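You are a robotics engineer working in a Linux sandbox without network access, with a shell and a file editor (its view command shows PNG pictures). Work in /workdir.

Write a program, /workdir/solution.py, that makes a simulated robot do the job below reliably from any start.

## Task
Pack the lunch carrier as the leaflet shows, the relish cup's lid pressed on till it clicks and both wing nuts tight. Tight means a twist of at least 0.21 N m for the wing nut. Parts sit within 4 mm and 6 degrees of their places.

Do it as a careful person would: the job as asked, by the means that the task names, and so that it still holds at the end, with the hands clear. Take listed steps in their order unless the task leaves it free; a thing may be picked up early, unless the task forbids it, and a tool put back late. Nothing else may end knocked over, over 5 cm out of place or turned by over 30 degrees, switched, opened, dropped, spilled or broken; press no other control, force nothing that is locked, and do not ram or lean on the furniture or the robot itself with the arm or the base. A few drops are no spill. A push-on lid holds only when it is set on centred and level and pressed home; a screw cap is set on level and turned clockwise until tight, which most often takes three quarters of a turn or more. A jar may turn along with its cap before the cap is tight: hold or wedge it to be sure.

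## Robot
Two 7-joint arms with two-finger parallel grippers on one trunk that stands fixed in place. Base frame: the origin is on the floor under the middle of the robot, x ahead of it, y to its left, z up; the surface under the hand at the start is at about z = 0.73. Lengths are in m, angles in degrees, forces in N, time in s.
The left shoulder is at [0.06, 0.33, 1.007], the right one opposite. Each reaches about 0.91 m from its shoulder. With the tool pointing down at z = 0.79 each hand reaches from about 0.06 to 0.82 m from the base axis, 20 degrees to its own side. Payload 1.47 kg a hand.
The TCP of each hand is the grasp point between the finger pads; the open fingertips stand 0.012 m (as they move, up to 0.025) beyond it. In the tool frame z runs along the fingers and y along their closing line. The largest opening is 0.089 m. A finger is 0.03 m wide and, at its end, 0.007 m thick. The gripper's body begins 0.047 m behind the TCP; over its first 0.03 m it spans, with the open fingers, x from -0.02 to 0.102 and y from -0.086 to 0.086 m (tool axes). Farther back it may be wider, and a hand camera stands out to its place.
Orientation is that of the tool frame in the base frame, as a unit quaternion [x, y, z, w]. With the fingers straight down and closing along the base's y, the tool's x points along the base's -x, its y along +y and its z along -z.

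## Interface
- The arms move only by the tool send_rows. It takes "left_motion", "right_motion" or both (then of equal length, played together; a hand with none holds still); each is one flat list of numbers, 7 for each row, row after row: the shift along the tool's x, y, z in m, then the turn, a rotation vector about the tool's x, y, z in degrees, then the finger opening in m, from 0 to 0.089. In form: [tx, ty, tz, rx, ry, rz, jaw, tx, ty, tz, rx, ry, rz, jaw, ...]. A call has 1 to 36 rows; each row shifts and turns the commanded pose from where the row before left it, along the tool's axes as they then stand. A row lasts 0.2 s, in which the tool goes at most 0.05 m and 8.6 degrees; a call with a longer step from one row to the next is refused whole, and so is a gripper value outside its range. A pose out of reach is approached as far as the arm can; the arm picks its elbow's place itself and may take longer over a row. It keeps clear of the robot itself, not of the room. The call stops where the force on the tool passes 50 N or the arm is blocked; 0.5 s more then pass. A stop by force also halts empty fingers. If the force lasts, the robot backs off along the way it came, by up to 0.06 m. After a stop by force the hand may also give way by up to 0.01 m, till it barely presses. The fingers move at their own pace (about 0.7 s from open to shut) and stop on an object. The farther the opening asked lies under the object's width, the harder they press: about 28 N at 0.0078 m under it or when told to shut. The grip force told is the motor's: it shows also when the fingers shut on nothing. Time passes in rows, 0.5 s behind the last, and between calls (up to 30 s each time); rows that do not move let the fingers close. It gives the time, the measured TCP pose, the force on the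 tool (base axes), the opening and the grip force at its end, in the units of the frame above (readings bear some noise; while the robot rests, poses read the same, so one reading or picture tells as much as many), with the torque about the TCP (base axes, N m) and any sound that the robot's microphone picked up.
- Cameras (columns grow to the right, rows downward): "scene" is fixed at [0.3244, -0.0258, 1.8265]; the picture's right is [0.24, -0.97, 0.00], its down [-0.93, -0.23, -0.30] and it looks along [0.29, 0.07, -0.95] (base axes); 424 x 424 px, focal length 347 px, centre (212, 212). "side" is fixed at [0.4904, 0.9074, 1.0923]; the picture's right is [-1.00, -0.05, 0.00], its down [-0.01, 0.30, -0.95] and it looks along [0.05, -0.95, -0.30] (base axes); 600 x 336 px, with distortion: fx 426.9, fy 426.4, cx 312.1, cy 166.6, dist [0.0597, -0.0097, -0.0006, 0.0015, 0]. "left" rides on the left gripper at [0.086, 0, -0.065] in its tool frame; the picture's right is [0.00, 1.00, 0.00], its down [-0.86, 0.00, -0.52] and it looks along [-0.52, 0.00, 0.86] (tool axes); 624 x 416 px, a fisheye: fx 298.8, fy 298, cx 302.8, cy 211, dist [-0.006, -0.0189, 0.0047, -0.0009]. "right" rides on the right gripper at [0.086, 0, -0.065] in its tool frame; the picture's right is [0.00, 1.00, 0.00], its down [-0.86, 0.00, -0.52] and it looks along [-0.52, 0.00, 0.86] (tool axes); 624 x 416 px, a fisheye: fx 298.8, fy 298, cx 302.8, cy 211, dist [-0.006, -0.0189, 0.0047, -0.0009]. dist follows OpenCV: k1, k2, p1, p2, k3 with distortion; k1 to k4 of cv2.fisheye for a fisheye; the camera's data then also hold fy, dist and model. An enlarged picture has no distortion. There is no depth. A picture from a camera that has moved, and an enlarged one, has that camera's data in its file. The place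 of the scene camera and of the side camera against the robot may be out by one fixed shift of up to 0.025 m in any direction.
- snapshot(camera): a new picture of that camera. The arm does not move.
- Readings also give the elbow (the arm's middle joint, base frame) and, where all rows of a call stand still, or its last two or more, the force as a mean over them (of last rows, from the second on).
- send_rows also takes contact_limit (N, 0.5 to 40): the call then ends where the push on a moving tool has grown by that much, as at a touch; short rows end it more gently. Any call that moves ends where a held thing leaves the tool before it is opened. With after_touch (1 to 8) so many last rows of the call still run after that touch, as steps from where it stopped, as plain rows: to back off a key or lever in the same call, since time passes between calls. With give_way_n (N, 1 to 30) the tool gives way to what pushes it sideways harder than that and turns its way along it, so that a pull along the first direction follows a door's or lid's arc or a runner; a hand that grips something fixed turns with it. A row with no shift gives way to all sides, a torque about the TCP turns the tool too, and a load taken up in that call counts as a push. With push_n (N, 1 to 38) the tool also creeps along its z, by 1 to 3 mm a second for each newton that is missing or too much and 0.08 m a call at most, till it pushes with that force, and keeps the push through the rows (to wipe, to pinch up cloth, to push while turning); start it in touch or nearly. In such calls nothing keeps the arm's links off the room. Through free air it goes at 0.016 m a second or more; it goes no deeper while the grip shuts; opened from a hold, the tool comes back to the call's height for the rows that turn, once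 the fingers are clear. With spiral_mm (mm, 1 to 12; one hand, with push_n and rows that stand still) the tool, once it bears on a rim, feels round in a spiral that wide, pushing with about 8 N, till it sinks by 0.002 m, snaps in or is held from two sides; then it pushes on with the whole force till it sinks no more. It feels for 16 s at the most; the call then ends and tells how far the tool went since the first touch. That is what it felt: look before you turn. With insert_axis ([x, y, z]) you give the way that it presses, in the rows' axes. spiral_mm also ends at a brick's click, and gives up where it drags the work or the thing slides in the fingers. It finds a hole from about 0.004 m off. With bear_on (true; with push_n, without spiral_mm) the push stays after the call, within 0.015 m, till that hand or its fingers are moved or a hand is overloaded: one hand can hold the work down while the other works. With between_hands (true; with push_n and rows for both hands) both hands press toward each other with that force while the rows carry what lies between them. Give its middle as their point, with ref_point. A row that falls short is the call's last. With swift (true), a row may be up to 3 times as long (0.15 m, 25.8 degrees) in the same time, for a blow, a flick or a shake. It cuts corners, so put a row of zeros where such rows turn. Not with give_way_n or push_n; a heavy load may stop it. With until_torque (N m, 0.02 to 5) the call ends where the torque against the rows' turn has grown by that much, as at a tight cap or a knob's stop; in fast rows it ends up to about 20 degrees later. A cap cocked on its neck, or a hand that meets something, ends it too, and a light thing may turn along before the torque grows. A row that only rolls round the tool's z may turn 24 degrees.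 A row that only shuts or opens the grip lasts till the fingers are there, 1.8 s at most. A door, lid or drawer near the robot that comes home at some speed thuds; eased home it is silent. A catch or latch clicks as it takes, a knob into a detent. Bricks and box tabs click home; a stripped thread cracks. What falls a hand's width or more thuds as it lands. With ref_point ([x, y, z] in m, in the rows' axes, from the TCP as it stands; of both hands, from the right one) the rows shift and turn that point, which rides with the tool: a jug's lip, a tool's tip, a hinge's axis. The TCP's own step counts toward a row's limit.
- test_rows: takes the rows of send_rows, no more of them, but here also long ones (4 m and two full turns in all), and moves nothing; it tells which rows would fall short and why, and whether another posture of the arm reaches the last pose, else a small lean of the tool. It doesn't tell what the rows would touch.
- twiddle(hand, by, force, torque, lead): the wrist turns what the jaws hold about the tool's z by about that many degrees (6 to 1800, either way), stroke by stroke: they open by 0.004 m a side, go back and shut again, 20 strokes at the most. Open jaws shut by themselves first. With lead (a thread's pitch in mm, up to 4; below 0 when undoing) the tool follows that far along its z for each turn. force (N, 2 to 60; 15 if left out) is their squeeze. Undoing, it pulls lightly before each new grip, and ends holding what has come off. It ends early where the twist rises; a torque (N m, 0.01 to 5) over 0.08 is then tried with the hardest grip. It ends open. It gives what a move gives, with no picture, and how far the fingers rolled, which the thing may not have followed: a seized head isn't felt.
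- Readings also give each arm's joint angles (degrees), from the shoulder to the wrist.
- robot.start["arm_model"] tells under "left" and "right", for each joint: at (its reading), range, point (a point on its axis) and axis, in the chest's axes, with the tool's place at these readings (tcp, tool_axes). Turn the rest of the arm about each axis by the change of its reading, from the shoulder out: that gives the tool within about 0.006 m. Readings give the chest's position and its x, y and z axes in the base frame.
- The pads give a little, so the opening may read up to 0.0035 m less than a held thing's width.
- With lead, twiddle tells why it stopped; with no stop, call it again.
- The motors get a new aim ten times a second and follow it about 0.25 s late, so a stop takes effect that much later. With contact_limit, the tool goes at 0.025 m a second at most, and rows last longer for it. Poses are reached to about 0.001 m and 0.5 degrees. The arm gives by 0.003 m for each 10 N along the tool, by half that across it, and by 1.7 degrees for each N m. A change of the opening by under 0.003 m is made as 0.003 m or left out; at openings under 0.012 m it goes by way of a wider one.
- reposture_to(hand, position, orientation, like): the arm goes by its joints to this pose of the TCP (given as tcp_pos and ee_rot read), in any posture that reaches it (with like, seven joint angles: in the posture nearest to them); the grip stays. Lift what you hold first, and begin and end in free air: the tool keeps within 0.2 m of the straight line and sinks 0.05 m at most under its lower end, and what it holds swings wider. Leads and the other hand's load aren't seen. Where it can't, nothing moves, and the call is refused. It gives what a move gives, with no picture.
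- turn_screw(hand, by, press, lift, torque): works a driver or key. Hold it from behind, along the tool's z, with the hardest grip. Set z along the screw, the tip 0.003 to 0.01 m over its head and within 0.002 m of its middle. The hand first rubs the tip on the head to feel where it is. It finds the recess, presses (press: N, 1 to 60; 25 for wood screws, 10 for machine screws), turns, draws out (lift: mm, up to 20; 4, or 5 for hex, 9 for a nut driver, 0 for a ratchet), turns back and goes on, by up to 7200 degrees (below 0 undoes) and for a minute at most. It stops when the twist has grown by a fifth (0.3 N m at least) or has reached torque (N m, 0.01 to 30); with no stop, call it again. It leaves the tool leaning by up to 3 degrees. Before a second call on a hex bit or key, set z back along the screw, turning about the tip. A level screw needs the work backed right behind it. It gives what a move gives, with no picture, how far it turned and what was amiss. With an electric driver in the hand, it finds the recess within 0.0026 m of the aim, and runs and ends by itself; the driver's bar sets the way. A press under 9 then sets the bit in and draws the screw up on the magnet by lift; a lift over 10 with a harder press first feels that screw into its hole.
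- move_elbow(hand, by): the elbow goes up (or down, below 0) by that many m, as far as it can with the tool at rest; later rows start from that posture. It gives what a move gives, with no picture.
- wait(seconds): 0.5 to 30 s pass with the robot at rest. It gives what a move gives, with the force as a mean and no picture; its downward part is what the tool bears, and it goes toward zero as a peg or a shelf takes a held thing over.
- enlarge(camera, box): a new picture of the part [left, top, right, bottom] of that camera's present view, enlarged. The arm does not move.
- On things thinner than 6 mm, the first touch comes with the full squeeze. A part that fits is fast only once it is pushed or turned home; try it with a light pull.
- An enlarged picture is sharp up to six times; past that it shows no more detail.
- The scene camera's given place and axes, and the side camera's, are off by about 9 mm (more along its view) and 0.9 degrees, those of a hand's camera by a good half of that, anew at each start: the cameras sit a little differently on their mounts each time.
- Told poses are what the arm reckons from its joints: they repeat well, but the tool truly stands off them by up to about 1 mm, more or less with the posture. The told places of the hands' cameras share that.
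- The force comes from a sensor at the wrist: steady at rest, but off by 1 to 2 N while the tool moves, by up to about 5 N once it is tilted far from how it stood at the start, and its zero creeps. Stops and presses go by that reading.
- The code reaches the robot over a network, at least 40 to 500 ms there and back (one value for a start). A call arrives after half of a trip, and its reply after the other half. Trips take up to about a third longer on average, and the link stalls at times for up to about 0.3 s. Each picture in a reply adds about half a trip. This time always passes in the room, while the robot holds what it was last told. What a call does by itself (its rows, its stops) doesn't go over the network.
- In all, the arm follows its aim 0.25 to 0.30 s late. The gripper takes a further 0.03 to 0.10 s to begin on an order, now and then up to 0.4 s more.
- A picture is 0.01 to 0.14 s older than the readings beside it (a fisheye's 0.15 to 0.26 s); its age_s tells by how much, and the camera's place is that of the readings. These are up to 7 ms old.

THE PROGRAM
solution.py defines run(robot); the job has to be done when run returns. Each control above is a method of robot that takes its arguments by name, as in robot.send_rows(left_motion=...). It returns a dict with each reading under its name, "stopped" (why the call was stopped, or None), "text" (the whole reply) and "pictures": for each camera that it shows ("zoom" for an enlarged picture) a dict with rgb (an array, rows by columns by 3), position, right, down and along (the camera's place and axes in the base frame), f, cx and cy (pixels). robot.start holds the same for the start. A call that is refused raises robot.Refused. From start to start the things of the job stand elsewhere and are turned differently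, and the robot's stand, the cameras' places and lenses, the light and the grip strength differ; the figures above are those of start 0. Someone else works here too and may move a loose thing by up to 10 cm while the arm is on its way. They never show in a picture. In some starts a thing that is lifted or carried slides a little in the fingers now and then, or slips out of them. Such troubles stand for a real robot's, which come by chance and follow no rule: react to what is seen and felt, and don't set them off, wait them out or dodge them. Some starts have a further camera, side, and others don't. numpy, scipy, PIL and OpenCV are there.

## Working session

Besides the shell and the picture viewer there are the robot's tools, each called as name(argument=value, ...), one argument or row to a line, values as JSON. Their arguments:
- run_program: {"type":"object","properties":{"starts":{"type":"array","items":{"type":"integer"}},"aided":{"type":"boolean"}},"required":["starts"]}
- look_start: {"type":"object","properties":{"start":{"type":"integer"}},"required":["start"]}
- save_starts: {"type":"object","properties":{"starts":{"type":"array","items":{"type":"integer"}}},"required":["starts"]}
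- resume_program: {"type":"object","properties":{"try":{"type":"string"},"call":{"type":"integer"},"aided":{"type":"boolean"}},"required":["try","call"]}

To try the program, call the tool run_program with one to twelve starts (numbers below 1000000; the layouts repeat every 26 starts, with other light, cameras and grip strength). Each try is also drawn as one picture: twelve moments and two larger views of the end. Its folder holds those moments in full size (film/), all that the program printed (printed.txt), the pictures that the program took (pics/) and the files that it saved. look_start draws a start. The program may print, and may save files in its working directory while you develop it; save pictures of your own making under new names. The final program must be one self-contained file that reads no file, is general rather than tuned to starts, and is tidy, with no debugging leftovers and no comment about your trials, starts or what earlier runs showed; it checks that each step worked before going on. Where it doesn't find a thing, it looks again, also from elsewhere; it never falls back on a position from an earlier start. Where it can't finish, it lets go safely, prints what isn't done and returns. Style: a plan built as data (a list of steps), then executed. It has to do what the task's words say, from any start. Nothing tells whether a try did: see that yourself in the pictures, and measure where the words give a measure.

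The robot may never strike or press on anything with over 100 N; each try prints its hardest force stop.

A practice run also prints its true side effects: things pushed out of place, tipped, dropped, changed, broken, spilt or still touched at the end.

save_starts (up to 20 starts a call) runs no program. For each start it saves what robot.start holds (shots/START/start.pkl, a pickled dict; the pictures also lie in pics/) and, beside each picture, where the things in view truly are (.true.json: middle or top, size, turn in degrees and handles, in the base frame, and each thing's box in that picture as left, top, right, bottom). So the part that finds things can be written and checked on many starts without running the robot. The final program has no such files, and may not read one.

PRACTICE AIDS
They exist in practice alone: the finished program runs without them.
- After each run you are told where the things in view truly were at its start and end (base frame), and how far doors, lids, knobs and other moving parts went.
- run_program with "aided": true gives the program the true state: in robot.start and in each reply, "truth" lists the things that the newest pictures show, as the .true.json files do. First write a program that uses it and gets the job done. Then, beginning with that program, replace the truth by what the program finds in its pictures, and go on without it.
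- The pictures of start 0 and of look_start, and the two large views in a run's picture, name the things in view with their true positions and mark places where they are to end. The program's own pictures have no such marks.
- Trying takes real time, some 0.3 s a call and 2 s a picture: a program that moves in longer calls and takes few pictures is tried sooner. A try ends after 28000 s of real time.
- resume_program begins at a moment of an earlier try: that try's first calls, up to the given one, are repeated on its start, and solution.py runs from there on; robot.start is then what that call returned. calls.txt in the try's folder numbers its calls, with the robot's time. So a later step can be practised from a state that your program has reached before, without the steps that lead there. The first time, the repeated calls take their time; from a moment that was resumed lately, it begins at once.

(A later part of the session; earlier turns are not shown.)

```bash
cd /workdir && cat src/40_hand* src/45_grips*
```

```text
# ---------------------------------------------------------------- the arms

DOWN = turn(Y, 180)
UPPER_ARM, FOREARM, WRIST_BACK, WRIST_OFFSET = 0.298, 0.351, 0.247, 0.076
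LONGEST, ROLL_RANGE = 0.638, 150
EASY_POSTURE = [12, -21, -30, 124, -11, 74, 10]
HAND_SKIN = np.vstack([solid.skin(0.03) for solid in BODY_SOLIDS + CAMERA_SOLIDS])


class Trouble(Exception):
    """Something did not go as it should."""


class OutOfReach(Trouble):
    """The arms cannot get to where they would have to."""


class Hand:
    """One arm with its gripper and camera. Poses are those of the TCP, as that camera's data reckon them.
    load is the part in the fingers, hold its pose in the tool's axes, attitude a pose in which it can be set down."""

    def __init__(self, robot, side):
        self.robot, self.side, self.state = robot, side, robot.start
        model = robot.start["arm_model"][side]
        self.shoulder = np.add(robot.start["chest position"], model["point"][0])
        self.wrist_sense = np.sign(np.dot(model["axis"][6], model["tool_axes"][2]))
        self.outward = np.sign(self.shoulder[1])
        self.bias, self.mount, self.jaw = np.eye(4), CAMERA_MOUNT, WIDE_OPEN
        self.aim, self.rested = self.told, False
        self.load, self.hold, self.grip, self.attitude = None, None, None, None
        self.heard = []
        self.blank = View(robot.start["pictures"][side], CAMERA_MOUNT, WIDE_OPEN)

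    def order(self, control, **arguments):
        self.state = control(**arguments)
        self.heard += re.findall("heard: (.*)", self.state["text"])

    def read(self, name):
        return np.array(self.state[f"{self.side}_{name}"])

    @property
    def told(self):
        return pose(self.read("tcp_pos"), Rotation.from_quat(self.read("ee_rot")).as_matrix())

    @property
    def pose(self):
        return self.bias @ self.told

    @property
    def grips_something(self):
        return self.read("opening") > 1.2 * MM and self.read("grasp_force") > 2

    @property
    def twisted(self):
        """Whether the shoulder has wound itself up toward the stops of its joints."""
        return np.abs(self.read("joint angles")[[0, 2]]).max() > 110

    @property
    def parked(self):
        return self.posed(np.array([0.42, 0.48 * self.outward, 1.03]), -Z, 0)

    # What the arm can reach, reckoned with its elbow up.

    def arm(self, place, along):
        """For a TCP and a tool axis: the distance from shoulder to wrist, the forearm's direction, the elbow."""
        flange = place - WRIST_BACK * along - self.shoulder
        forearm = unit(flange)
        for _ in range(3):
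            wrist = flange - WRIST_OFFSET * unit(forearm - along * (forearm @ along))
            length, across = np.linalg.norm(wrist), np.cross(Z, wrist)
            bend = np.degrees(np.arccos(min(1, (length ** 2 + FOREARM ** 2 - UPPER_ARM ** 2) / (2 * length * FOREARM))))
            forearm = rot(across, bend + 12.7) @ unit(wrist)
        return length, forearm, self.shoulder + wrist - FOREARM * rot(across, -12.7) @ forearm

    def roll(self, T):
        """The angle of the wrist's last joint at a pose."""
        forearm = self.arm(T[:3, 3], T[:3, 2])[1]
        return np.degrees(np.arctan2(-forearm @ T[:3, 1], forearm @ T[:3, 0]))

    def posed(self, place, along, roll):
        forearm = self.arm(place, along)[1]
        x = rot(along, roll) @ unit(forearm - along * (forearm @ along))
        return pose(place, np.c_[x, np.cross(along, x), along])

    def strain(self, T):
        """0 for an easy pose, growing toward the arm's limits, and infinite beyond them."""
        along = T[:3, 2]
        length, forearm, _ = self.arm(T[:3, 3], along)
        bend, roll = angle_between(forearm, along), abs(self.roll(T))
        swivel = angle_between(np.cross(forearm, along), np.cross(forearm, -Z))
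        ahead = (T[:3, 3] - WRIST_BACK * along)[0]
        if not (0.3 < length < LONGEST and 25 < bend < 135 and roll < ROLL_RANGE and swivel < 140 and ahead > 0.26):
            return np.inf
        return (max(0, length - 0.6) / 0.04 + max(0, 50 - bend) / 20 + max(0, swivel - 90) / 30
                + max(0, 0.36 - ahead) / 0.08 + 0.5 * (roll / ROLL_RANGE) ** 4)

    def bones(self, T):
        """Points along the arm, from the elbow to the gripper's body."""
        elbow, flange = self.arm(T[:3, 3], T[:3, 2])[2], T[:3, 3] - WRIST_BACK * T[:3, 2]
        return np.vstack([np.linspace(elbow, flange, 8), np.linspace(flange, T[:3, 3] - 0.1 * T[:3, 2], 4)])

    def drawn_in(self, T):
        """The pose, drawn toward the shoulder as far as it takes to reach it."""
        for _ in range(100):
            if self.arm(T[:3, 3], T[:3, 2])[0] < LONGEST - 0.004:
                return T
            T = shifted(T, 0.003 * unit(flat(self.shoulder - T[:3, 3])))
        raise OutOfReach(f"the {self.side} arm is too short")

    def raised(self, T, ceiling):
        """A pose over T at which the hand and its load are above the ceiling."""
        points = np.vstack([HAND_SKIN, grid([-0.016, 0.016], [-0.05, 0.05], [0.025])]
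                           + ([carry(self.hold, self.load.skin)] if self.load else []))
        return self.drawn_in(shifted(T, max(0, ceiling - carry(T, points)[:, 2].min()) * Z))

    # Moving.

    def send(self, poses, **options):
        """Plays one row for each pose; False if the robot stopped on the way."""
        rows, self.rested = [], False
        for T in poses:
            T = inv(self.bias) @ T
            step, self.aim = untwist(inv(self.aim) @ T), T
            rows.append([*step[:3], *np.degrees(step[3:]), self.jaw])
        for first in range(0, len(rows), 36):
            motion = {f"{self.side}_motion": np.ravel(rows[first:first + 36]).tolist()}
            self.order(self.robot.send_rows, **motion, **options)
            if self.state["stopped"]:
                self.aim = self.told
                return False
        return True

    def way(self, goals, stride):
        """Poses from the present aim through the goals, easing in and out, with the wrist kept off its stop."""
        poses, A = [], self.bias @ self.aim
        joint = self.wrist_sense * self.read("joint angles")[6]
        roll = joint + wrap(self.roll(A) - joint)
        for B in goals:
            distance, angle = gap(A, B)
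            end = self.roll(B) if angle > 20 else roll + wrap(self.roll(B) - roll)
            fewest = 1 + int(max(distance / stride, angle / 6, abs(end - roll) / 6))
            for count in range(fewest, 4 * fewest + 10):
                shares = np.linspace(0, 1, count + 1)[1:]
                shares -= 0.1 * np.sin(2 * np.pi * shares) * (count > 3)
                leg = [self.posed(A[:3, 3] + s * (B[:3, 3] - A[:3, 3]), unit(A[:3, 2] + s * (B[:3, 2] - A[:3, 2])),
                                  roll + s * (end - roll)) for s in shares]
                if all(np.less(gap(P, Q), (0.048, 8.4)).all() for P, Q in zip([A] + leg, leg)):
                    break
            else:
                raise OutOfReach(f"the {self.side} wrist finds no smooth way")
            poses, A, roll = poses + leg, B, end
        return poses

    def go(self, *goals, stride=0.028):
        if not self.send(self.way(goals, stride)):
            raise Trouble(f"the {self.side} arm was stopped: {self.state['stopped']}")
        if gap(self.told, self.aim)[0] > 0.008:
            self.rest()
            if gap(self.told, self.aim)[0] > 0.005:
                self.aim = self.told

    def feel(self, goal, limit, stride=2 * MM):
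        """Goes to a pose unless the hand or its load touches something first; True if it got there."""
        return self.send(self.way([goal], stride), contact_limit=limit)

    def line_up(self, goal, tolerance):
        """Comes down to a pose, making up for the friction in the joints; gives the pose that it had to ask for."""
        asked, marks = goal, carry(self.hold, self.load.marks) if self.load else np.zeros((1, 3))
        for _ in range(5):
            self.go(shifted(asked, 6 * MM * Z), asked, stride=4 * MM)
            self.rest()
            miss = np.linalg.norm((carry(goal, marks) - carry(self.pose, marks))[:, :2], axis=1).max()
            if miss < tolerance:
                break
            asked = asked @ blend(np.eye(4), inv(self.pose) @ goal, 0.7)
        if miss > 2.5 * MM:
            raise Trouble(f"the {self.side} arm does not get to where it is aimed")
        return asked

    def bear_on(self, surface, force, until=lambda: False):
        """Comes down on what is at about that pose and presses it with a force, pushing it to neither side."""
        self.rest()
        zero = self.read("force")
        if self.feel(shifted(surface, -0.006 * Z), 3, stride=1 * MM):
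            raise Trouble(f"the {self.side} hand finds nothing to press on")
        for _ in range(30):
            felt = self.read("force") - zero
            if felt[2] > force or until():
                return
            if self.pose[2, 3] < surface[2, 3] - 0.008:
                break
            self.send([shifted(self.bias @ self.aim, np.r_[0.5 * felt[:2], -2] * MM)])
        raise Trouble(f"what the {self.side} hand presses on gives way")

    def roll_by(self, degrees, step, **options):
        """Turns the fingers about their own axis, clockwise if they point down."""
        start = self.bias @ self.aim
        angles = np.linspace(0, degrees, 1 + int(np.ceil(abs(degrees) / step)))[1:]
        return self.send([start @ turn(Z, a) for a in angles], **options)

    def set_jaw(self, opening):
        self.jaw = float(np.clip(opening, 0, WIDE_OPEN))
        self.send([self.bias @ self.aim])

    def close(self, grip):
        self.grip = grip
        self.set_jaw(grip.shut)
        if self.read("grasp_force") < 10:
            self.set_jaw(grip.shut - 3.2 * MM)

    def untwist_arm(self):
        """Brings the joints back to an easy posture, in the free air beside the work."""
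        for rise in (0.05, 0.12):
            if self.twisted:
                self.go(shifted(self.parked, rise * Z))
                with contextlib.suppress(self.robot.Refused):
                    self.order(self.robot.reposture_to, hand=self.side, position=self.read("tcp_pos").tolist(),
                               orientation=self.read("ee_rot").tolist(), like=EASY_POSTURE)
                self.aim = self.told

    def lift_elbow(self):
        low = self.arm(self.pose[:3, 3], self.pose[:3, 2])[2][2] - self.read("elbow")[2]
        if low > 0.025:
            self.order(self.robot.move_elbow, hand=self.side, by=float(low))
            self.rested = False

    def rest(self):
        for _ in range(6):
            if self.rested:
                break
            before = self.told
            self.order(self.robot.wait, seconds=0.5)
            self.rested = np.less(gap(before, self.told), (0.3 * MM, 0.15)).all()

    # Looking.

    def view(self, picture):
        view = View(picture, self.mount, float(self.read("opening")))
        self.bias = view.tool @ inv(self.told)
        view.screens = [(self.load, view.tool @ self.hold)] if self.load else []
        return view

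    def wide(self):
        self.rest()
        return self.view(self.robot.snapshot(camera=self.side)["pictures"][self.side])

    def zoom(self, box):
        self.rest()
        return self.view(self.robot.enlarge(camera=self.side, box=[int(v) for v in box])["pictures"]["zoom"])

    def lens(self, T):
        """What the camera would take in with the tool at T."""
        lens = self.blank
        lens.tool, lens.camera, lens.opening = T, T @ self.mount, float(self.read("opening"))
        lens.screens = [(self.load, T @ self.hold)] if self.load else []
        return lens

    def sees(self, T, points, screens):
        lens = self.lens(T)
        lens.screens += screens
        return lens.clear(points) & lens.inside(lens.project(points), 40)

    def look(self, points, margin=0.006):
        """An enlarged picture of the points and what is round them."""
        self.rest()
        lens = self.lens(self.pose)
        seen = carry(inv(lens.camera), points)
        slopes = np.clip(seen[:, :2] / np.maximum(seen[:, 2:], 0.01), (-1.4, -0.85), (1.4, 0.85))
        half = max(0.17, np.ptp(slopes, axis=0).max() / 2 + margin / max(0.05, seen[:, 2].mean()))
        square = (slopes.min(0) + slopes.max(0)) / 2 + half * grid(SIDES, SIDES)
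        corners = np.sort(lens.project(carry(lens.camera, np.c_[square, np.ones(4)])), axis=0)
        return self.zoom([*np.clip(corners[1], 0, lens.size - 40), *np.clip(corners[2], 40, lens.size)])


# ---------------------------------------------------------------- ways to hold the parts

@dataclass(eq=False)
class Grip:
    """The tool's pose in a part's axes, the openings to come with and to hold by, and how unwelcome it is.
    In a grounded grip the fingers go on down till they touch what the part lies on."""

    at: np.ndarray
    opening: float
    shut: float
    cost: float
    grounded: bool


def tool_at(tip, yaw, lean=0, roll=0):
    """Fingers down at tip (mm), closing along y turned by yaw. A lean above 0 tips them so that the camera rises;
    a roll lifts one finger."""
    return level(np.array(tip) * MM, yaw) @ DOWN @ turn(Y, lean) @ turn(X, roll)


def grip(tool, width, spare, squeeze, cost=0.0, depth=0.0, grounded=False):
    """A grip with the fingertips depth beyond the pose tool, on something of that width (all in mm)."""
    at = tool @ pose((0, 0, depth * MM - fingertip(width * MM)))
    return Grip(at, (width + 2 * spare) * MM, max(0, width - squeeze) * MM, cost, grounded)


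def wall_grips(at):
    """Grips on a pan's wall, about midway between its lugs."""
    return [grip(tool_at(rot(Z, side + off) @ (54, 0, 29), side + off + flip, lean), 4, 9, 10,
                 abs(off) / 30 + abs(lean) / 20)
            for side, off, flip, lean in grid((90, 270), (0, -15, 15, -30, 30), (-90, 90), (0, -8, 8))]


def round_grips(height, width, spare, squeeze):
    """Grips across an upright round part, with the fingertips at that height."""
    return lambda at: [grip(tool_at(rot(Z, yaw) @ (aside, 0, height + 0.27 * abs(lean)), yaw, lean),
                            width, spare, squeeze, abs(lean) / 20 + abs(aside) / 8)
                       for yaw, lean, aside in grid(range(0, 360, 20), (0, -8, 8, -16, 16), (0, -10, 10))]


def wood_grips(at):
    """Grips across the wooden bar of an upright handle."""
    return [grip(tool_at((0, 0, 72), yaw, lean, roll), 14.8, 10, 10, (abs(lean) + abs(roll)) / 20, depth=20)
            for yaw, lean, roll in grid((0, 180), (0, -10, 10, -20, 20), (0, -10, 10, -20, 20))]


def from_above(at, tools, *sizes, **options):
    """Grips on a fallen part in those of some tool poses that point steeply down, and that leave the part's top
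    free of the gripper and its camera."""
    slants = [angle_between(at[:3, :3] @ T[:3, 2], -Z) for T in tools]
    return [grip(T, *sizes, slant / 30, **options) for T, slant in zip(tools, slants)
            if slant < 30 and T[2, 2] > 0.12 * T[2, 0] + 0.11]


def rim_grips(part, width, heights):
    """Grips across a round part that lies upside down or on its side, with the fingertips at these two heights."""
    tools = [turn(Z, spin) @ inv(rests[0]) @ tool_at((0, 0, height + 0.27 * abs(lean)), yaw, lean)
             for rests, height in zip(part.fallen, heights)
             for spin, yaw, lean in grid(range(0, 360, 12), (90, 270), span(24, 8))]
    return lambda at: from_above(at, tools, width, 4, 3)


def hoop_grips(at):
    """Grips across the hoop of a handle that lies on its side."""
    tools = [tool_at((0, 0, 56), yaw, lean) for yaw, lean in grid((90, 270), span(120, 7.5))]
    return from_above(at, tools, 66, 9, 10, depth=3, grounded=True)


def face_grips(at):
    """Grips on the flat of an upright nut's wings."""
    return [grip(tool_at((0, 0, 10.5), yaw), 3.8, 6, 4) for yaw in (0, 180)]


def fingertip_presses(height):
    """The shut fingers standing on the middle of a part of that height."""
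    return lambda at: [grip(tool_at((0, 0, height), yaw), 0, 0, 0) for yaw in range(0, 360, 20)]


def leaning_presses():
    """Tool poses in which the shut fingers lean in from the side and touch the pan lid beside its knob."""
    tips = np.vstack([solid.skin() for solid in finger_solids(0) if solid.high[2] > 0.01])
    poses = [turn(Z, around) @ pose(0.04 * X) @ turn(Z, aside) @ turn(Y, lean) @ grip(tool_at(0 * Z, spin), 0, 0, 0).at
             for around, aside, lean, spin in grid(range(0, 360, 15), span(50, 25), (55, 68), (0, 90, 180, 270))]
    return [shifted(T, (8 * MM - carry(T, tips)[:, 2].min()) * Z) for T in poses]


def wing_grips(at):
    """Grips across a nut's wing tips, however it lies, with the fingertips just clear of what it lies on."""
    up, grips = at[2, :3], []
    floor = (NUTS[0].skin @ up).min() + 1 * MM
    corners = np.vstack([grid((-15.8, 15.8), (-23, 23), [0]), grid((-15.8, 15.8), (-28, 28), [-0.9])]) * MM
    wing_ends = [grid([16 * side], (-1.9, 1.9), (10, 14)) * MM for side in SIDES]
    for yaw, lean, roll, aside in grid((90, 270), span(112.5, 7.5), span(18, 6), (-8, 0, 8)):
        tool = tool_at((0, 0, 12), yaw, lean, roll) @ pose((aside * MM, 0, 0))
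        steep = -tool[:3, 2] @ up
        if steep > 0.86:
            depth = min(7 * MM, ((carry(tool, corners) @ up).min() - floor) / steep)
            bite = (depth - max(carry(inv(tool), end)[:, 2].min() for end in wing_ends)) / MM
            if bite > 0.5:
                cost = max(0, 4 - bite) + (roll / 18) ** 2 + 6 * (1 - steep) + abs(aside) / 80
                grips.append(grip(tool, 32, 5, 8, cost, depth / MM, grounded=True))
    return grips


def end_grips(at):
    """Grips on a lying nut from its foot to its wing tops."""
    middle, yaw = carry(at, 9.4 * MM * Z) / MM, np.degrees(np.arctan2(at[1, 2], at[0, 2])) + 90
    floor = carry(at, NUTS[0].skin)[:, 2].min() / MM + 1
    return [grip(inv(at) @ tool_at((*middle[:2], floor + 0.28 * abs(lean)), yaw + flip, lean), 18.7, 6, 8,
                 abs(lean) / 10, grounded=True) for flip, lean in grid((0, 180), span(24, 6))]


CUP_GRIPS, CUP_LID_GRIPS, KNOB_GRIPS = round_grips(8, 46, 4, 3), round_grips(2, 53, 4, 3), round_grips(11, 24.8, 8, 10)
FALLEN_GRIPS = {CUP: rim_grips(CUP, 46, (6, 16)), CUP_LID: rim_grips(CUP_LID, 53, (2.5, 19)), HANDLE: hoop_grips}
```

```bash
cd /workdir && sed -n 1,420p src/50_job*
```

```text
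# ---------------------------------------------------------------- the job

LOOSE_PARTS = [FRAME, *PANS, HANDLE, PAN_LID, CUP, CUP_LID]
LID_TOP = 165  # mm from the foot of the frame to the top of the pan lid
NUT_ENTRY = 4.6  # mm that a nut slips over the rod's tip before its thread takes
SEATED = 2.3 * MM
AROUND = list(0.8 * MM * np.array([0 * X, X, -X, Y, -Y, 0 * X]))
WING_OPENING, LAST_ROLL, FINAL_TURN = 0.016, 140, 70
TIGHT = 0.38  # N m, with a margin for the wrist sensor and the friction of the thread
SURVEY_SPOTS = [(0.62, 0.29), (0.62, 0.08), (0.62, 0.48), (0.52, 0.18), (0.52, 0.40), (0.68, 0.20)]


def hands_apart(A, B):
    """The least distance between two grippers."""
    points = carry(inv(A) @ B, HAND_SKIN)
    return min(solid.distance(points).min() for solid in BODY_SOLIDS + CAMERA_SOLIDS)


def crowding(hand, T, other, U):
    """0 if two arms keep well apart at these poses, and infinite if they would meet."""
    apart = np.linalg.norm(hand.bones(T)[:, None] - other.bones(U), axis=2).min()
    return max(0, 0.22 - apart) / 0.03 if apart > 0.14 else np.inf


def backed_off(T):
    return shifted(T, 0.006 * Z - 0.08 * T[:3, 2])


def foot_of(part, T):
    """The point under the middle of a part, at the height that it rests on."""
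    points = carry(T, part.skin)
    return np.r_[(points.min(0) + points.max(0))[:2] / 2, points[:, 2].min()]


def sits(part, T, seat):
    """Whether a part at the pose T is on its seat."""
    off = inv(seat) @ T
    turned = len(part.marks) > 1 and abs(wrap(yaw_of(off), 180)) > 4
    return bool(np.linalg.norm(off[:2, 3]) < 3 * MM and abs(off[2, 3]) < 4 * MM and tilt_of(off) < 4 and not turned)


class Job:
    """places holds the pose of each part that is known, homes the point on which each last lay on the table.
    packed lists the parts that ride on the frame; aimed is the part on its way there, with its seat on the frame.
    tried lists the tool poses that were used on each part, so that another try goes another way."""

    def __init__(self, robot):
        self.robot = robot
        self.hands = [Hand(robot, "left"), Hand(robot, "right")]
        self.places, self.homes, self.aimed = {}, {}, None
        self.found, self.packed, self.centred, self.snug, self.fastened = [], [], [], [], []
        self.out, self.tried = [], []

    # Moving about.

    @property
    def ceiling(self):
        return TABLE_Z + (0.255 if HANDLE in self.packed else 0.222)

    def move(self, hand, goal):
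        if hand not in self.out:
            self.out.append(hand)
        hand.go(hand.raised(hand.pose, self.ceiling), hand.raised(goal, self.ceiling))
        if hand.twisted and not hand.load:
            hand.untwist_arm()
            hand.go(hand.raised(goal, self.ceiling))
        hand.lift_elbow()
        hand.go(goal)

    def travel(self, hand, goal):
        """Moves one hand, with the other out of the way."""
        for other in [h for h in self.out if h is not hand]:
            self.park(other)
        self.move(hand, goal)

    def park(self, hand):
        self.move(hand, hand.parked)
        self.out.remove(hand)

    def obstacles(self, without=()):
        return np.vstack([np.zeros((0, 3))] + [carry(T, part.skin) for part, T in self.places.items()
                                               if part not in without])

    def cramp(self, T, opening, obstacles, back=Z, margin=2 * MM):
        """How tight a fit it is for the hand to come to T from the direction back."""
        near = obstacles[np.linalg.norm(obstacles[:, :2] - T[:2, 3], axis=1) < 0.2]
        points = carry(inv(T), np.vstack([near - h * back for h in (0, 0.015, 0.04, 0.08)] + [[(9, 9, 9)]]))
        points = points[points[:, 2] < max(0.05, points[:, 2].min() + MM)]
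        skin = carry(T, HAND_SKIN)
        room = min([s.distance(points).min() for s in finger_solids(opening) + BODY_SOLIDS + CAMERA_SOLIDS]
                   + [skin[:, 2].min() - BOARD_Z - 0.005])
        overreach = max(0, skin[:, 0].max() - max(0.8, T[0, 3] + 0.04)) / 0.015
        return np.inf if room < margin else max(0, 1 - room / 0.02) ** 2 * 4 + overreach

    def easiest(self, hand, poses, opening, obstacles, rise, least=np.inf):
        """Of some tool poses, each to be reached from that much higher, the easiest: (effort, its index)."""
        strains, best = [max(hand.strain(T), hand.strain(shifted(T, rise * Z))) for T in poses], None
        for k in np.argsort(strains):
            if strains[k] < least and (effort := strains[k] + self.cramp(poses[k], opening, obstacles)) < least:
                least, best = effort, k
        return (np.inf, None) if best is None else (least, best)

    def choose(self, part, grips, goals, rise):
        """The hand and the grip that take the part to one of the goals with least effort, and that goal's index."""
        at, obstacles = self.locate(part), self.obstacles(without=[part])
        options, least, choice = grips(at), np.inf, None
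        for g in options:
            g.cost += sum(p is part and gap(T, at @ g.at)[1] < 12 for p, T in self.tried)
        options = [(g.cost + hand.strain(at @ g.at), hand, g) for g in options for hand in self.hands]
        for cost, hand, g in sorted(options, key=lambda option: option[0]):
            if cost < least:
                cost = g.cost + self.easiest(hand, [at @ g.at], g.opening, obstacles, 0.03, least - g.cost)[0]
            if cost < least:
                more, k = self.easiest(hand, [goal @ g.at for goal in goals], g.opening, obstacles, rise, least - cost)
                if k is not None:
                    least, choice = cost + more, (hand, g, k)
        if choice is None:
            raise OutOfReach(f"there is no free way to take the {part.name}")
        return choice

    # Looking.

    def calibrate(self, hand):
        for y in (0.32, 0.2, 0.42, 0.26):
            hand.jaw = 0.05
            self.travel(hand, hand.posed(np.array([0.52, y * hand.outward, 1.0]), -Z, 0))
            mount, quality = find_mount([hand.zoom([180, 190, 430, 416])])
            if quality > 0.8:
                hand.mount = mount
                return
        raise Trouble(f"the {hand.side} camera does not show its fingers clearly")

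    def overlook(self, hand, place):
        """A wide picture, nearly straight down, with the TCP at that place."""
        hand.jaw = WIDE_OPEN
        self.travel(hand, pose(place, rot(Y, -20) @ rot(X, 180)))
        return hand.wide()

    def seek(self, hand, view, part, z):
        """Searches a wide picture for a part at about the height z, and looks closer at what is small or may have
        fallen over: (match, pose)."""
        view.screens = [(other, T) for other, T in self.places.items() if other in self.packed + NUTS]
        if part in NUTS:
            fits = (nut_near(part, blob, self.look(hand, [blob], 0.03)) for blob in brass_blobs(view, z)[:5])
            return next((fit for fit in fits if fit[0] > 0.55), NO_FIT)
        if not (part.fallen and part in self.homes):
            return spot(part, view, z)
        most, best = 0, NO_FIT
        for rests in [[UPRIGHT]] + part.fallen:
            score, T = spot(part, view, z, rests)
            if score > 0.4:
                close = self.look(hand, carry(T, part.skin), 0.02)
                score, T = rest_near(part, T, close, z, rests)
                if score > 0.55 and right_colour(part, T, close):
                    evidence = (score - 0.45) * len(seen_outline(part, T, close))
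                    most, best = (evidence, (score, T)) if evidence > most else (most, best)
        return best

    def survey(self, hand, where, parts):
        """Looks over the table from one place for those of the parts that are not known."""
        view = self.overlook(hand, (where[0], 0.03 + where[1] * hand.outward, 1.0))
        for part in [p for p in parts if p not in self.places]:
            score, T = self.seek(hand, view, part, TABLE_Z if part is FRAME else BOARD_Z)
            if (score > (0.45 if part is FRAME else 0.55) and abs(T[1, 3] - view.eye[1]) < 0.36
                    and all(np.linalg.norm((T - other)[:2, 3]) > 0.02 for other in self.places.values())):
                self.places[part] = T

    def locate(self, part):
        for where in SURVEY_SPOTS:
            for hand in sorted(self.hands, key=lambda h: h not in self.out):
                if part not in self.places:
                    self.survey(hand, where, NUTS if part in NUTS else LOOSE_PARTS)
        if part not in self.places:
            raise Trouble(f"the {part.name} is nowhere to be seen")
        return self.places[part]

    @property
    def screens(self):
        return [(part, self.places[part]) for part in self.packed]

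    def look(self, hand, points, margin=0.006):
        view = hand.look(points, margin)
        view.screens += self.screens
        return view

    def measure(self, hand, part, guess, reach, swing=0):
        """Fits a part from close by, within reach (mm) of a guess: (match, pose)."""
        view = self.look(hand, carry(guess, part.skin), reach * MM)
        fit = near_fit(part, guess, view, reach, swing)
        return near_fit(part, guess, view, reach, 90) if fit[0] < 0.55 and part in NUTS else fit

    def sight(self, hand, part, reach):
        score, T = self.measure(hand, part, self.places[part], reach)
        if score < 0.55:
            raise Trouble(f"the {part.name} is no longer where it was")
        self.places[part] = T
        return T

    def check_hold(self, hand):
        view = self.look(hand, carry(hand.pose @ hand.hold, hand.load.skin), 0.01)
        score, T = hold_fit(hand.load, view.tool @ hand.hold, view)
        if score < 0.55 or not hand.grips_something:
            raise Trouble(f"the {hand.load.name} is not in the fingers as it was")
        hand.hold = inv(view.tool) @ T

    def vantage(self, hand, point, like):
        """A pose above everything, turned much as like is, from which the camera looks steeply down on a point."""
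        options, around = [], point + 0.01 * grid(SIDES, SIDES, (-1, 0))
        yaws = 0, -30, 30, -60, 60, -100, 100, -140, 140, 180
        for yaw, ahead, aside in grid(yaws, (0.062, 0.1), (0, -0.045, 0.045)):
            T = pose(like[:3, 3], rot(Z, yaw) @ like[:3, :3])
            T = hand.raised(shifted(T, flat(point - carry(T, (ahead, aside, 0)))), self.ceiling)
            if hand.sees(T, around, self.screens).all():
                slant = np.linalg.norm(unit(hand.lens(T).eye - point)[:2])
                options.append((hand.strain(T) / 3 + 2 * slant + abs(yaw) / 90, len(options), T))
        if not options or not np.isfinite(min(options)[0]):
            raise Trouble(f"the {hand.side} hand finds no place to look from")
        return min(options)[2]

    def sight_rod(self, hand, side, reach):
        tip = rod_tip(self.places[FRAME], side)
        view = self.look(hand, carry(tip, [(0, 0, 0), (0, 0, -0.02)]), (reach + 6) * MM)
        score, T = rod_near(tip, view, reach)
        if score < 0.38:
            raise Trouble("a rod is not where it was")
        return side, view.eye, T[:3, 3]

    def side_of(self, nut):
        return np.sign(carry(inv(self.places[FRAME]), self.places[nut][:3, 3])[0])

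    def move_carrier(self, frame):
        by = frame @ inv(self.places[FRAME])
        for part in [FRAME] + self.packed:
            self.places[part] = by @ self.places[part]
            if part in NUTS:
                self.places[part][:2, 3] = rod_tip(frame, self.side_of(part))[:2, 3]

    def follow(self, top, seen):
        """Moves the carrier as a whole so that a part at its top is where it was seen."""
        was = self.places[top]
        yaw = wrap(yaw_of(seen) - yaw_of(was), 180) if top.period else 0
        self.move_carrier(level(flat(seen[:3, 3]), yaw) @ pose(-flat(was[:3, 3])) @ self.places[FRAME])

    def find_carrier(self):
        """Finds the carrier by its widest part in view, and measures it by the part that was last threaded on."""
        hand = self.out[0]
        for ahead, aside in ((0, 0), (0, 0.08), (0, -0.08), (0.07, 0), (-0.07, 0)):
            x, y = self.places[FRAME][:2, 3]
            view = self.overlook(hand, (x - 0.05 + ahead, y + aside, 1.04))
            if self.check_landing(hand, view):
                return
            top = [part for part in [FRAME] + self.packed if part in [FRAME, *PANS, HANDLE]][-1]
            mark = PAN_LID if PAN_LID in self.packed else top
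            for score, seen in (near_fit(mark, self.places[mark], view, 8), spot(mark, view, self.places[mark][2, 3])):
                if score > 0.35:
                    before = dict(self.places)
                    self.follow(mark, seen)
                    score, seen = self.measure(hand, top, self.places[top], 4, swing=0 if mark is top else 90)
                    if score > 0.5:
                        return self.follow(top, seen)
                    self.places = before
        raise Trouble("the carrier is nowhere to be seen")

    def check_landing(self, hand, view):
        """Looks on the carrier for a part that got lost on its way there."""
        if not self.aimed or self.aimed[0] in self.places:
            return False
        part, seat = self.aimed[0], self.places[FRAME] @ self.aimed[1]
        top = min(seat[2, 3] + 8 * MM, self.places[FRAME][2, 3] + LID_TOP * MM)
        score, T = self.seek(hand, view, part, top) if part.fallen else NO_FIT
        if T is None:
            score, T = self.measure(hand, part, seat, 5 if part in NUTS else 24)
        if score > 0.55:
            self.places[part] = T
            if sits(part, T, seat):
                self.pack(part)
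        return score > 0.55

    def fit_frame(self, sightings):
        frame, miss = frame_from(self.places[FRAME], sightings)
        if miss > 0.8 * MM:
            raise Trouble("the rods do not stand where they should")
        self.move_carrier(frame)

    def find_rods(self, hand, over, known=False):
        """Measures the frame by its rod tips, with the hand turned much as at the pose over, and gives the side of
        the rod nearer to the camera. If the frame is known, it is enough that this rod is still in its place."""
        tips = {side: rod_tip(self.places[FRAME], side)[:3, 3] for side in SIDES}
        sides, sightings = sorted(SIDES, key=lambda side: -carry(inv(over), tips[side])[0]), []
        for side in sides:
            self.travel(hand, self.vantage(hand, tips[side], over))
            sightings.append(self.sight_rod(hand, side, 7))
            if known and np.linalg.norm(sightings[0][2] - tips[sides[0]]) < 1 * MM:
                return side
        self.fit_frame(sightings)
        return sides[0]

    # Handling.

    def holder(self, part):
        """The hand that carries a part on its way to the carrier, if any."""
        carrying = [hand for hand in self.hands if hand.load is part and hand.grips_something]
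        return carrying[0] if carrying and self.aimed and self.aimed[0] is part else None

    def grasp(self, part, grips, goals, rise):
        """Closes a hand on a part so that it can go to one of the goals; gives the hand."""
        for height, reach in ((0.09, 12), (0.03, 4)):
            hand, g, _ = self.choose(part, grips, goals, rise)
            hand.jaw, over = g.opening, hand.drawn_in(shifted(self.places[part] @ g.at, height * Z))
            if np.less(gap(hand.pose, over), (0.1, 35)).all() and over[2, 3] < hand.pose[2, 3] < self.ceiling:
                hand.go(over)
            else:
                self.travel(hand, over)
            tool = self.sight(hand, part, reach) @ g.at
        self.tried.append((part, tool))
        hand.go(shifted(tool, 0.03 * Z))
        touched = not hand.feel(shifted(tool, 2 * MM * g.grounded * Z), 5, stride=4 * MM)
        if touched and gap(hand.pose, tool)[0] > 3.5 * MM:
            raise Trouble(f"the fingers met something on their way round the {part.name}")
        if g.grounded:
            hand.feel(shifted(tool, -5 * MM * Z), 3, stride=0.7 * MM)
        elif touched:
            hand.go(shifted(hand.pose, 1.5 * MM * Z))
        hand.close(g)
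        return hand

    def pick(self, part, grips, goals, rise):
        hand = self.grasp(part, grips, goals, rise)
        at = self.places.pop(part)
        if part not in self.homes or foot_of(part, at)[2] < BOARD_Z + 0.004:
            self.homes[part] = foot_of(part, at)
        hand.load, hand.hold, hand.attitude = part, inv(hand.pose) @ at, at
        for each in self.hands:
            each.heard.clear()
        hand.go(shifted(hand.pose, 0.025 * Z), stride=8 * MM)
        return hand

    def meeting(self, giver, taker, grips, goals, rise):
        """The pose in which a hand should hold its load out, and the other's grip that takes it on to a goal."""
        place, toward = np.array([0.55, 0.1 * giver.outward, 1.08]), -giver.outward * Y
        poses = [giver.posed(place, rot(Z, yaw) @ unit(toward - dip * Z), roll)
                 for yaw, dip, roll in grid(span(30, 30), (0, 0.4, 1), span(135, 22.5))]
        poses = [(strain, P) for P in poses if np.isfinite(strain := giver.strain(P))]
        fingers = [solid.skin() for gape in (giver.jaw, giver.grip.opening) for solid in finger_solids(gape)]
        skin, least, choice = np.vstack([HAND_SKIN] + fingers) + place, np.inf, None
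        for g in sorted(grips(UPRIGHT), key=lambda g: g.cost):
            cost, T = g.cost, shifted(giver.hold @ g.at, place)
            if cost < least:
                cost += self.cramp(T, g.opening, skin, -T[:3, 2], 3 * MM)
            if cost < least:
                cost += self.easiest(taker, [goal @ g.at for goal in goals], g.opening, self.obstacles(), rise)[0]
            for strain, P in poses if cost < least else []:
                T = P @ giver.hold @ g.at
                effort = cost + strain + max(taker.strain(T), taker.strain(backed_off(T)))
                if effort < least and (effort := effort + crowding(giver, P, taker, T)) < least:
                    least, choice = effort, (P, g)
        if choice is None:
            raise Trouble(f"the hands find no way to turn the {giver.load.name} upright")
        return choice

    def hand_over(self, part, grips, goals, rise):
        """Takes up a fallen part with one hand and passes it to the other, which it gives, the right way up."""
        self.aimed = None
        giver = self.pick(part, FALLEN_GRIPS[part], [self.places[part]], 0.04)
        taker = next(hand for hand in self.hands if hand is not giver)
        self.check_hold(giver)
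        held_out, g = self.meeting(giver, taker, grips, goals, rise)
        self.travel(giver, held_out)
        self.check_hold(giver)
        at, taker.jaw = giver.pose @ giver.hold, g.opening
        self.move(taker, backed_off(at @ g.at))
        taker.go(at @ g.at @ pose(-0.04 * Z))
        score, at = best_fit(part, [at], taker.look(carry(at, part.skin), 0.01), (4, 3, 2, 1.2, 0.7, 0.4))
        if score < 0.55:
            raise Trouble(f"the {taker.side} hand does not see the {part.name} in the other")
        if not taker.feel(at @ g.at, 5):
            raise Trouble(f"the fingers met something on their way round the {part.name}")
        taker.close(g)
        if not taker.grips_something:
            raise Trouble(f"the {taker.side} hand gets no hold of the {part.name}")
        taker.load, taker.hold, taker.attitude, giver.load = part, inv(taker.pose) @ at, UPRIGHT, None
        giver.set_jaw(giver.grip.opening)
        giver.go(giver.pose @ pose(-0.08 * Z), stride=0.012)
        self.park(giver)
        return taker

    def lift_clear(self, hand):
        hand.rest()
        hand.aim = hand.told
        hand.feel(hand.raised(hand.pose, self.ceiling), 12, stride=5 * MM)

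    def has_fallen(self, part):
        return part in FALLEN_GRIPS and tilt_of(self.locate(part)) > 50

    def fetch(self, part, grips, goals, rise):
        """Has a part in a hand, ready for one of the goals on the carrier; gives the hand and that goal's index."""
        if hand := self.holder(part):
            self.lift_clear(hand)
        else:
            hand = (self.hand_over if self.has_fallen(part) else self.pick)(part, grips, goals, rise)
        self.check_hold(hand)
        k = self.easiest(hand, [goal @ inv(hand.hold) for goal in goals], hand.grip.opening, self.obstacles(), rise)[1]
        if k is None:
            raise Trouble(f"the {part.name} lies awkwardly in the fingers")
        self.aimed = part, inv(self.places[FRAME]) @ goals[k]
        return hand, k

    def lower(self, hand, tool, asked, asides, limit, stride, beyond=7 * MM):
        """Lowers a load to its seat; tool(rise) is the hand's pose that far over it, and asked what the arm needs for
        tool(0). Where the load catches, it is set down again at each of the asides. Gives how high it stays."""
        rise = None
        for aside in [None] + asides:
            if rise is not None:
                asked = shifted(hand.line_up(shifted(tool(rise + 3 * MM), aside), 0.6 * MM), -(rise + 3 * MM) * Z)
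            hand.feel(shifted(asked, -beyond * Z), limit, stride)
            if (hand.pose - tool(0))[2, 3] > SEATED:
                with contextlib.suppress(Trouble):
                    self.check_hold(hand)
```

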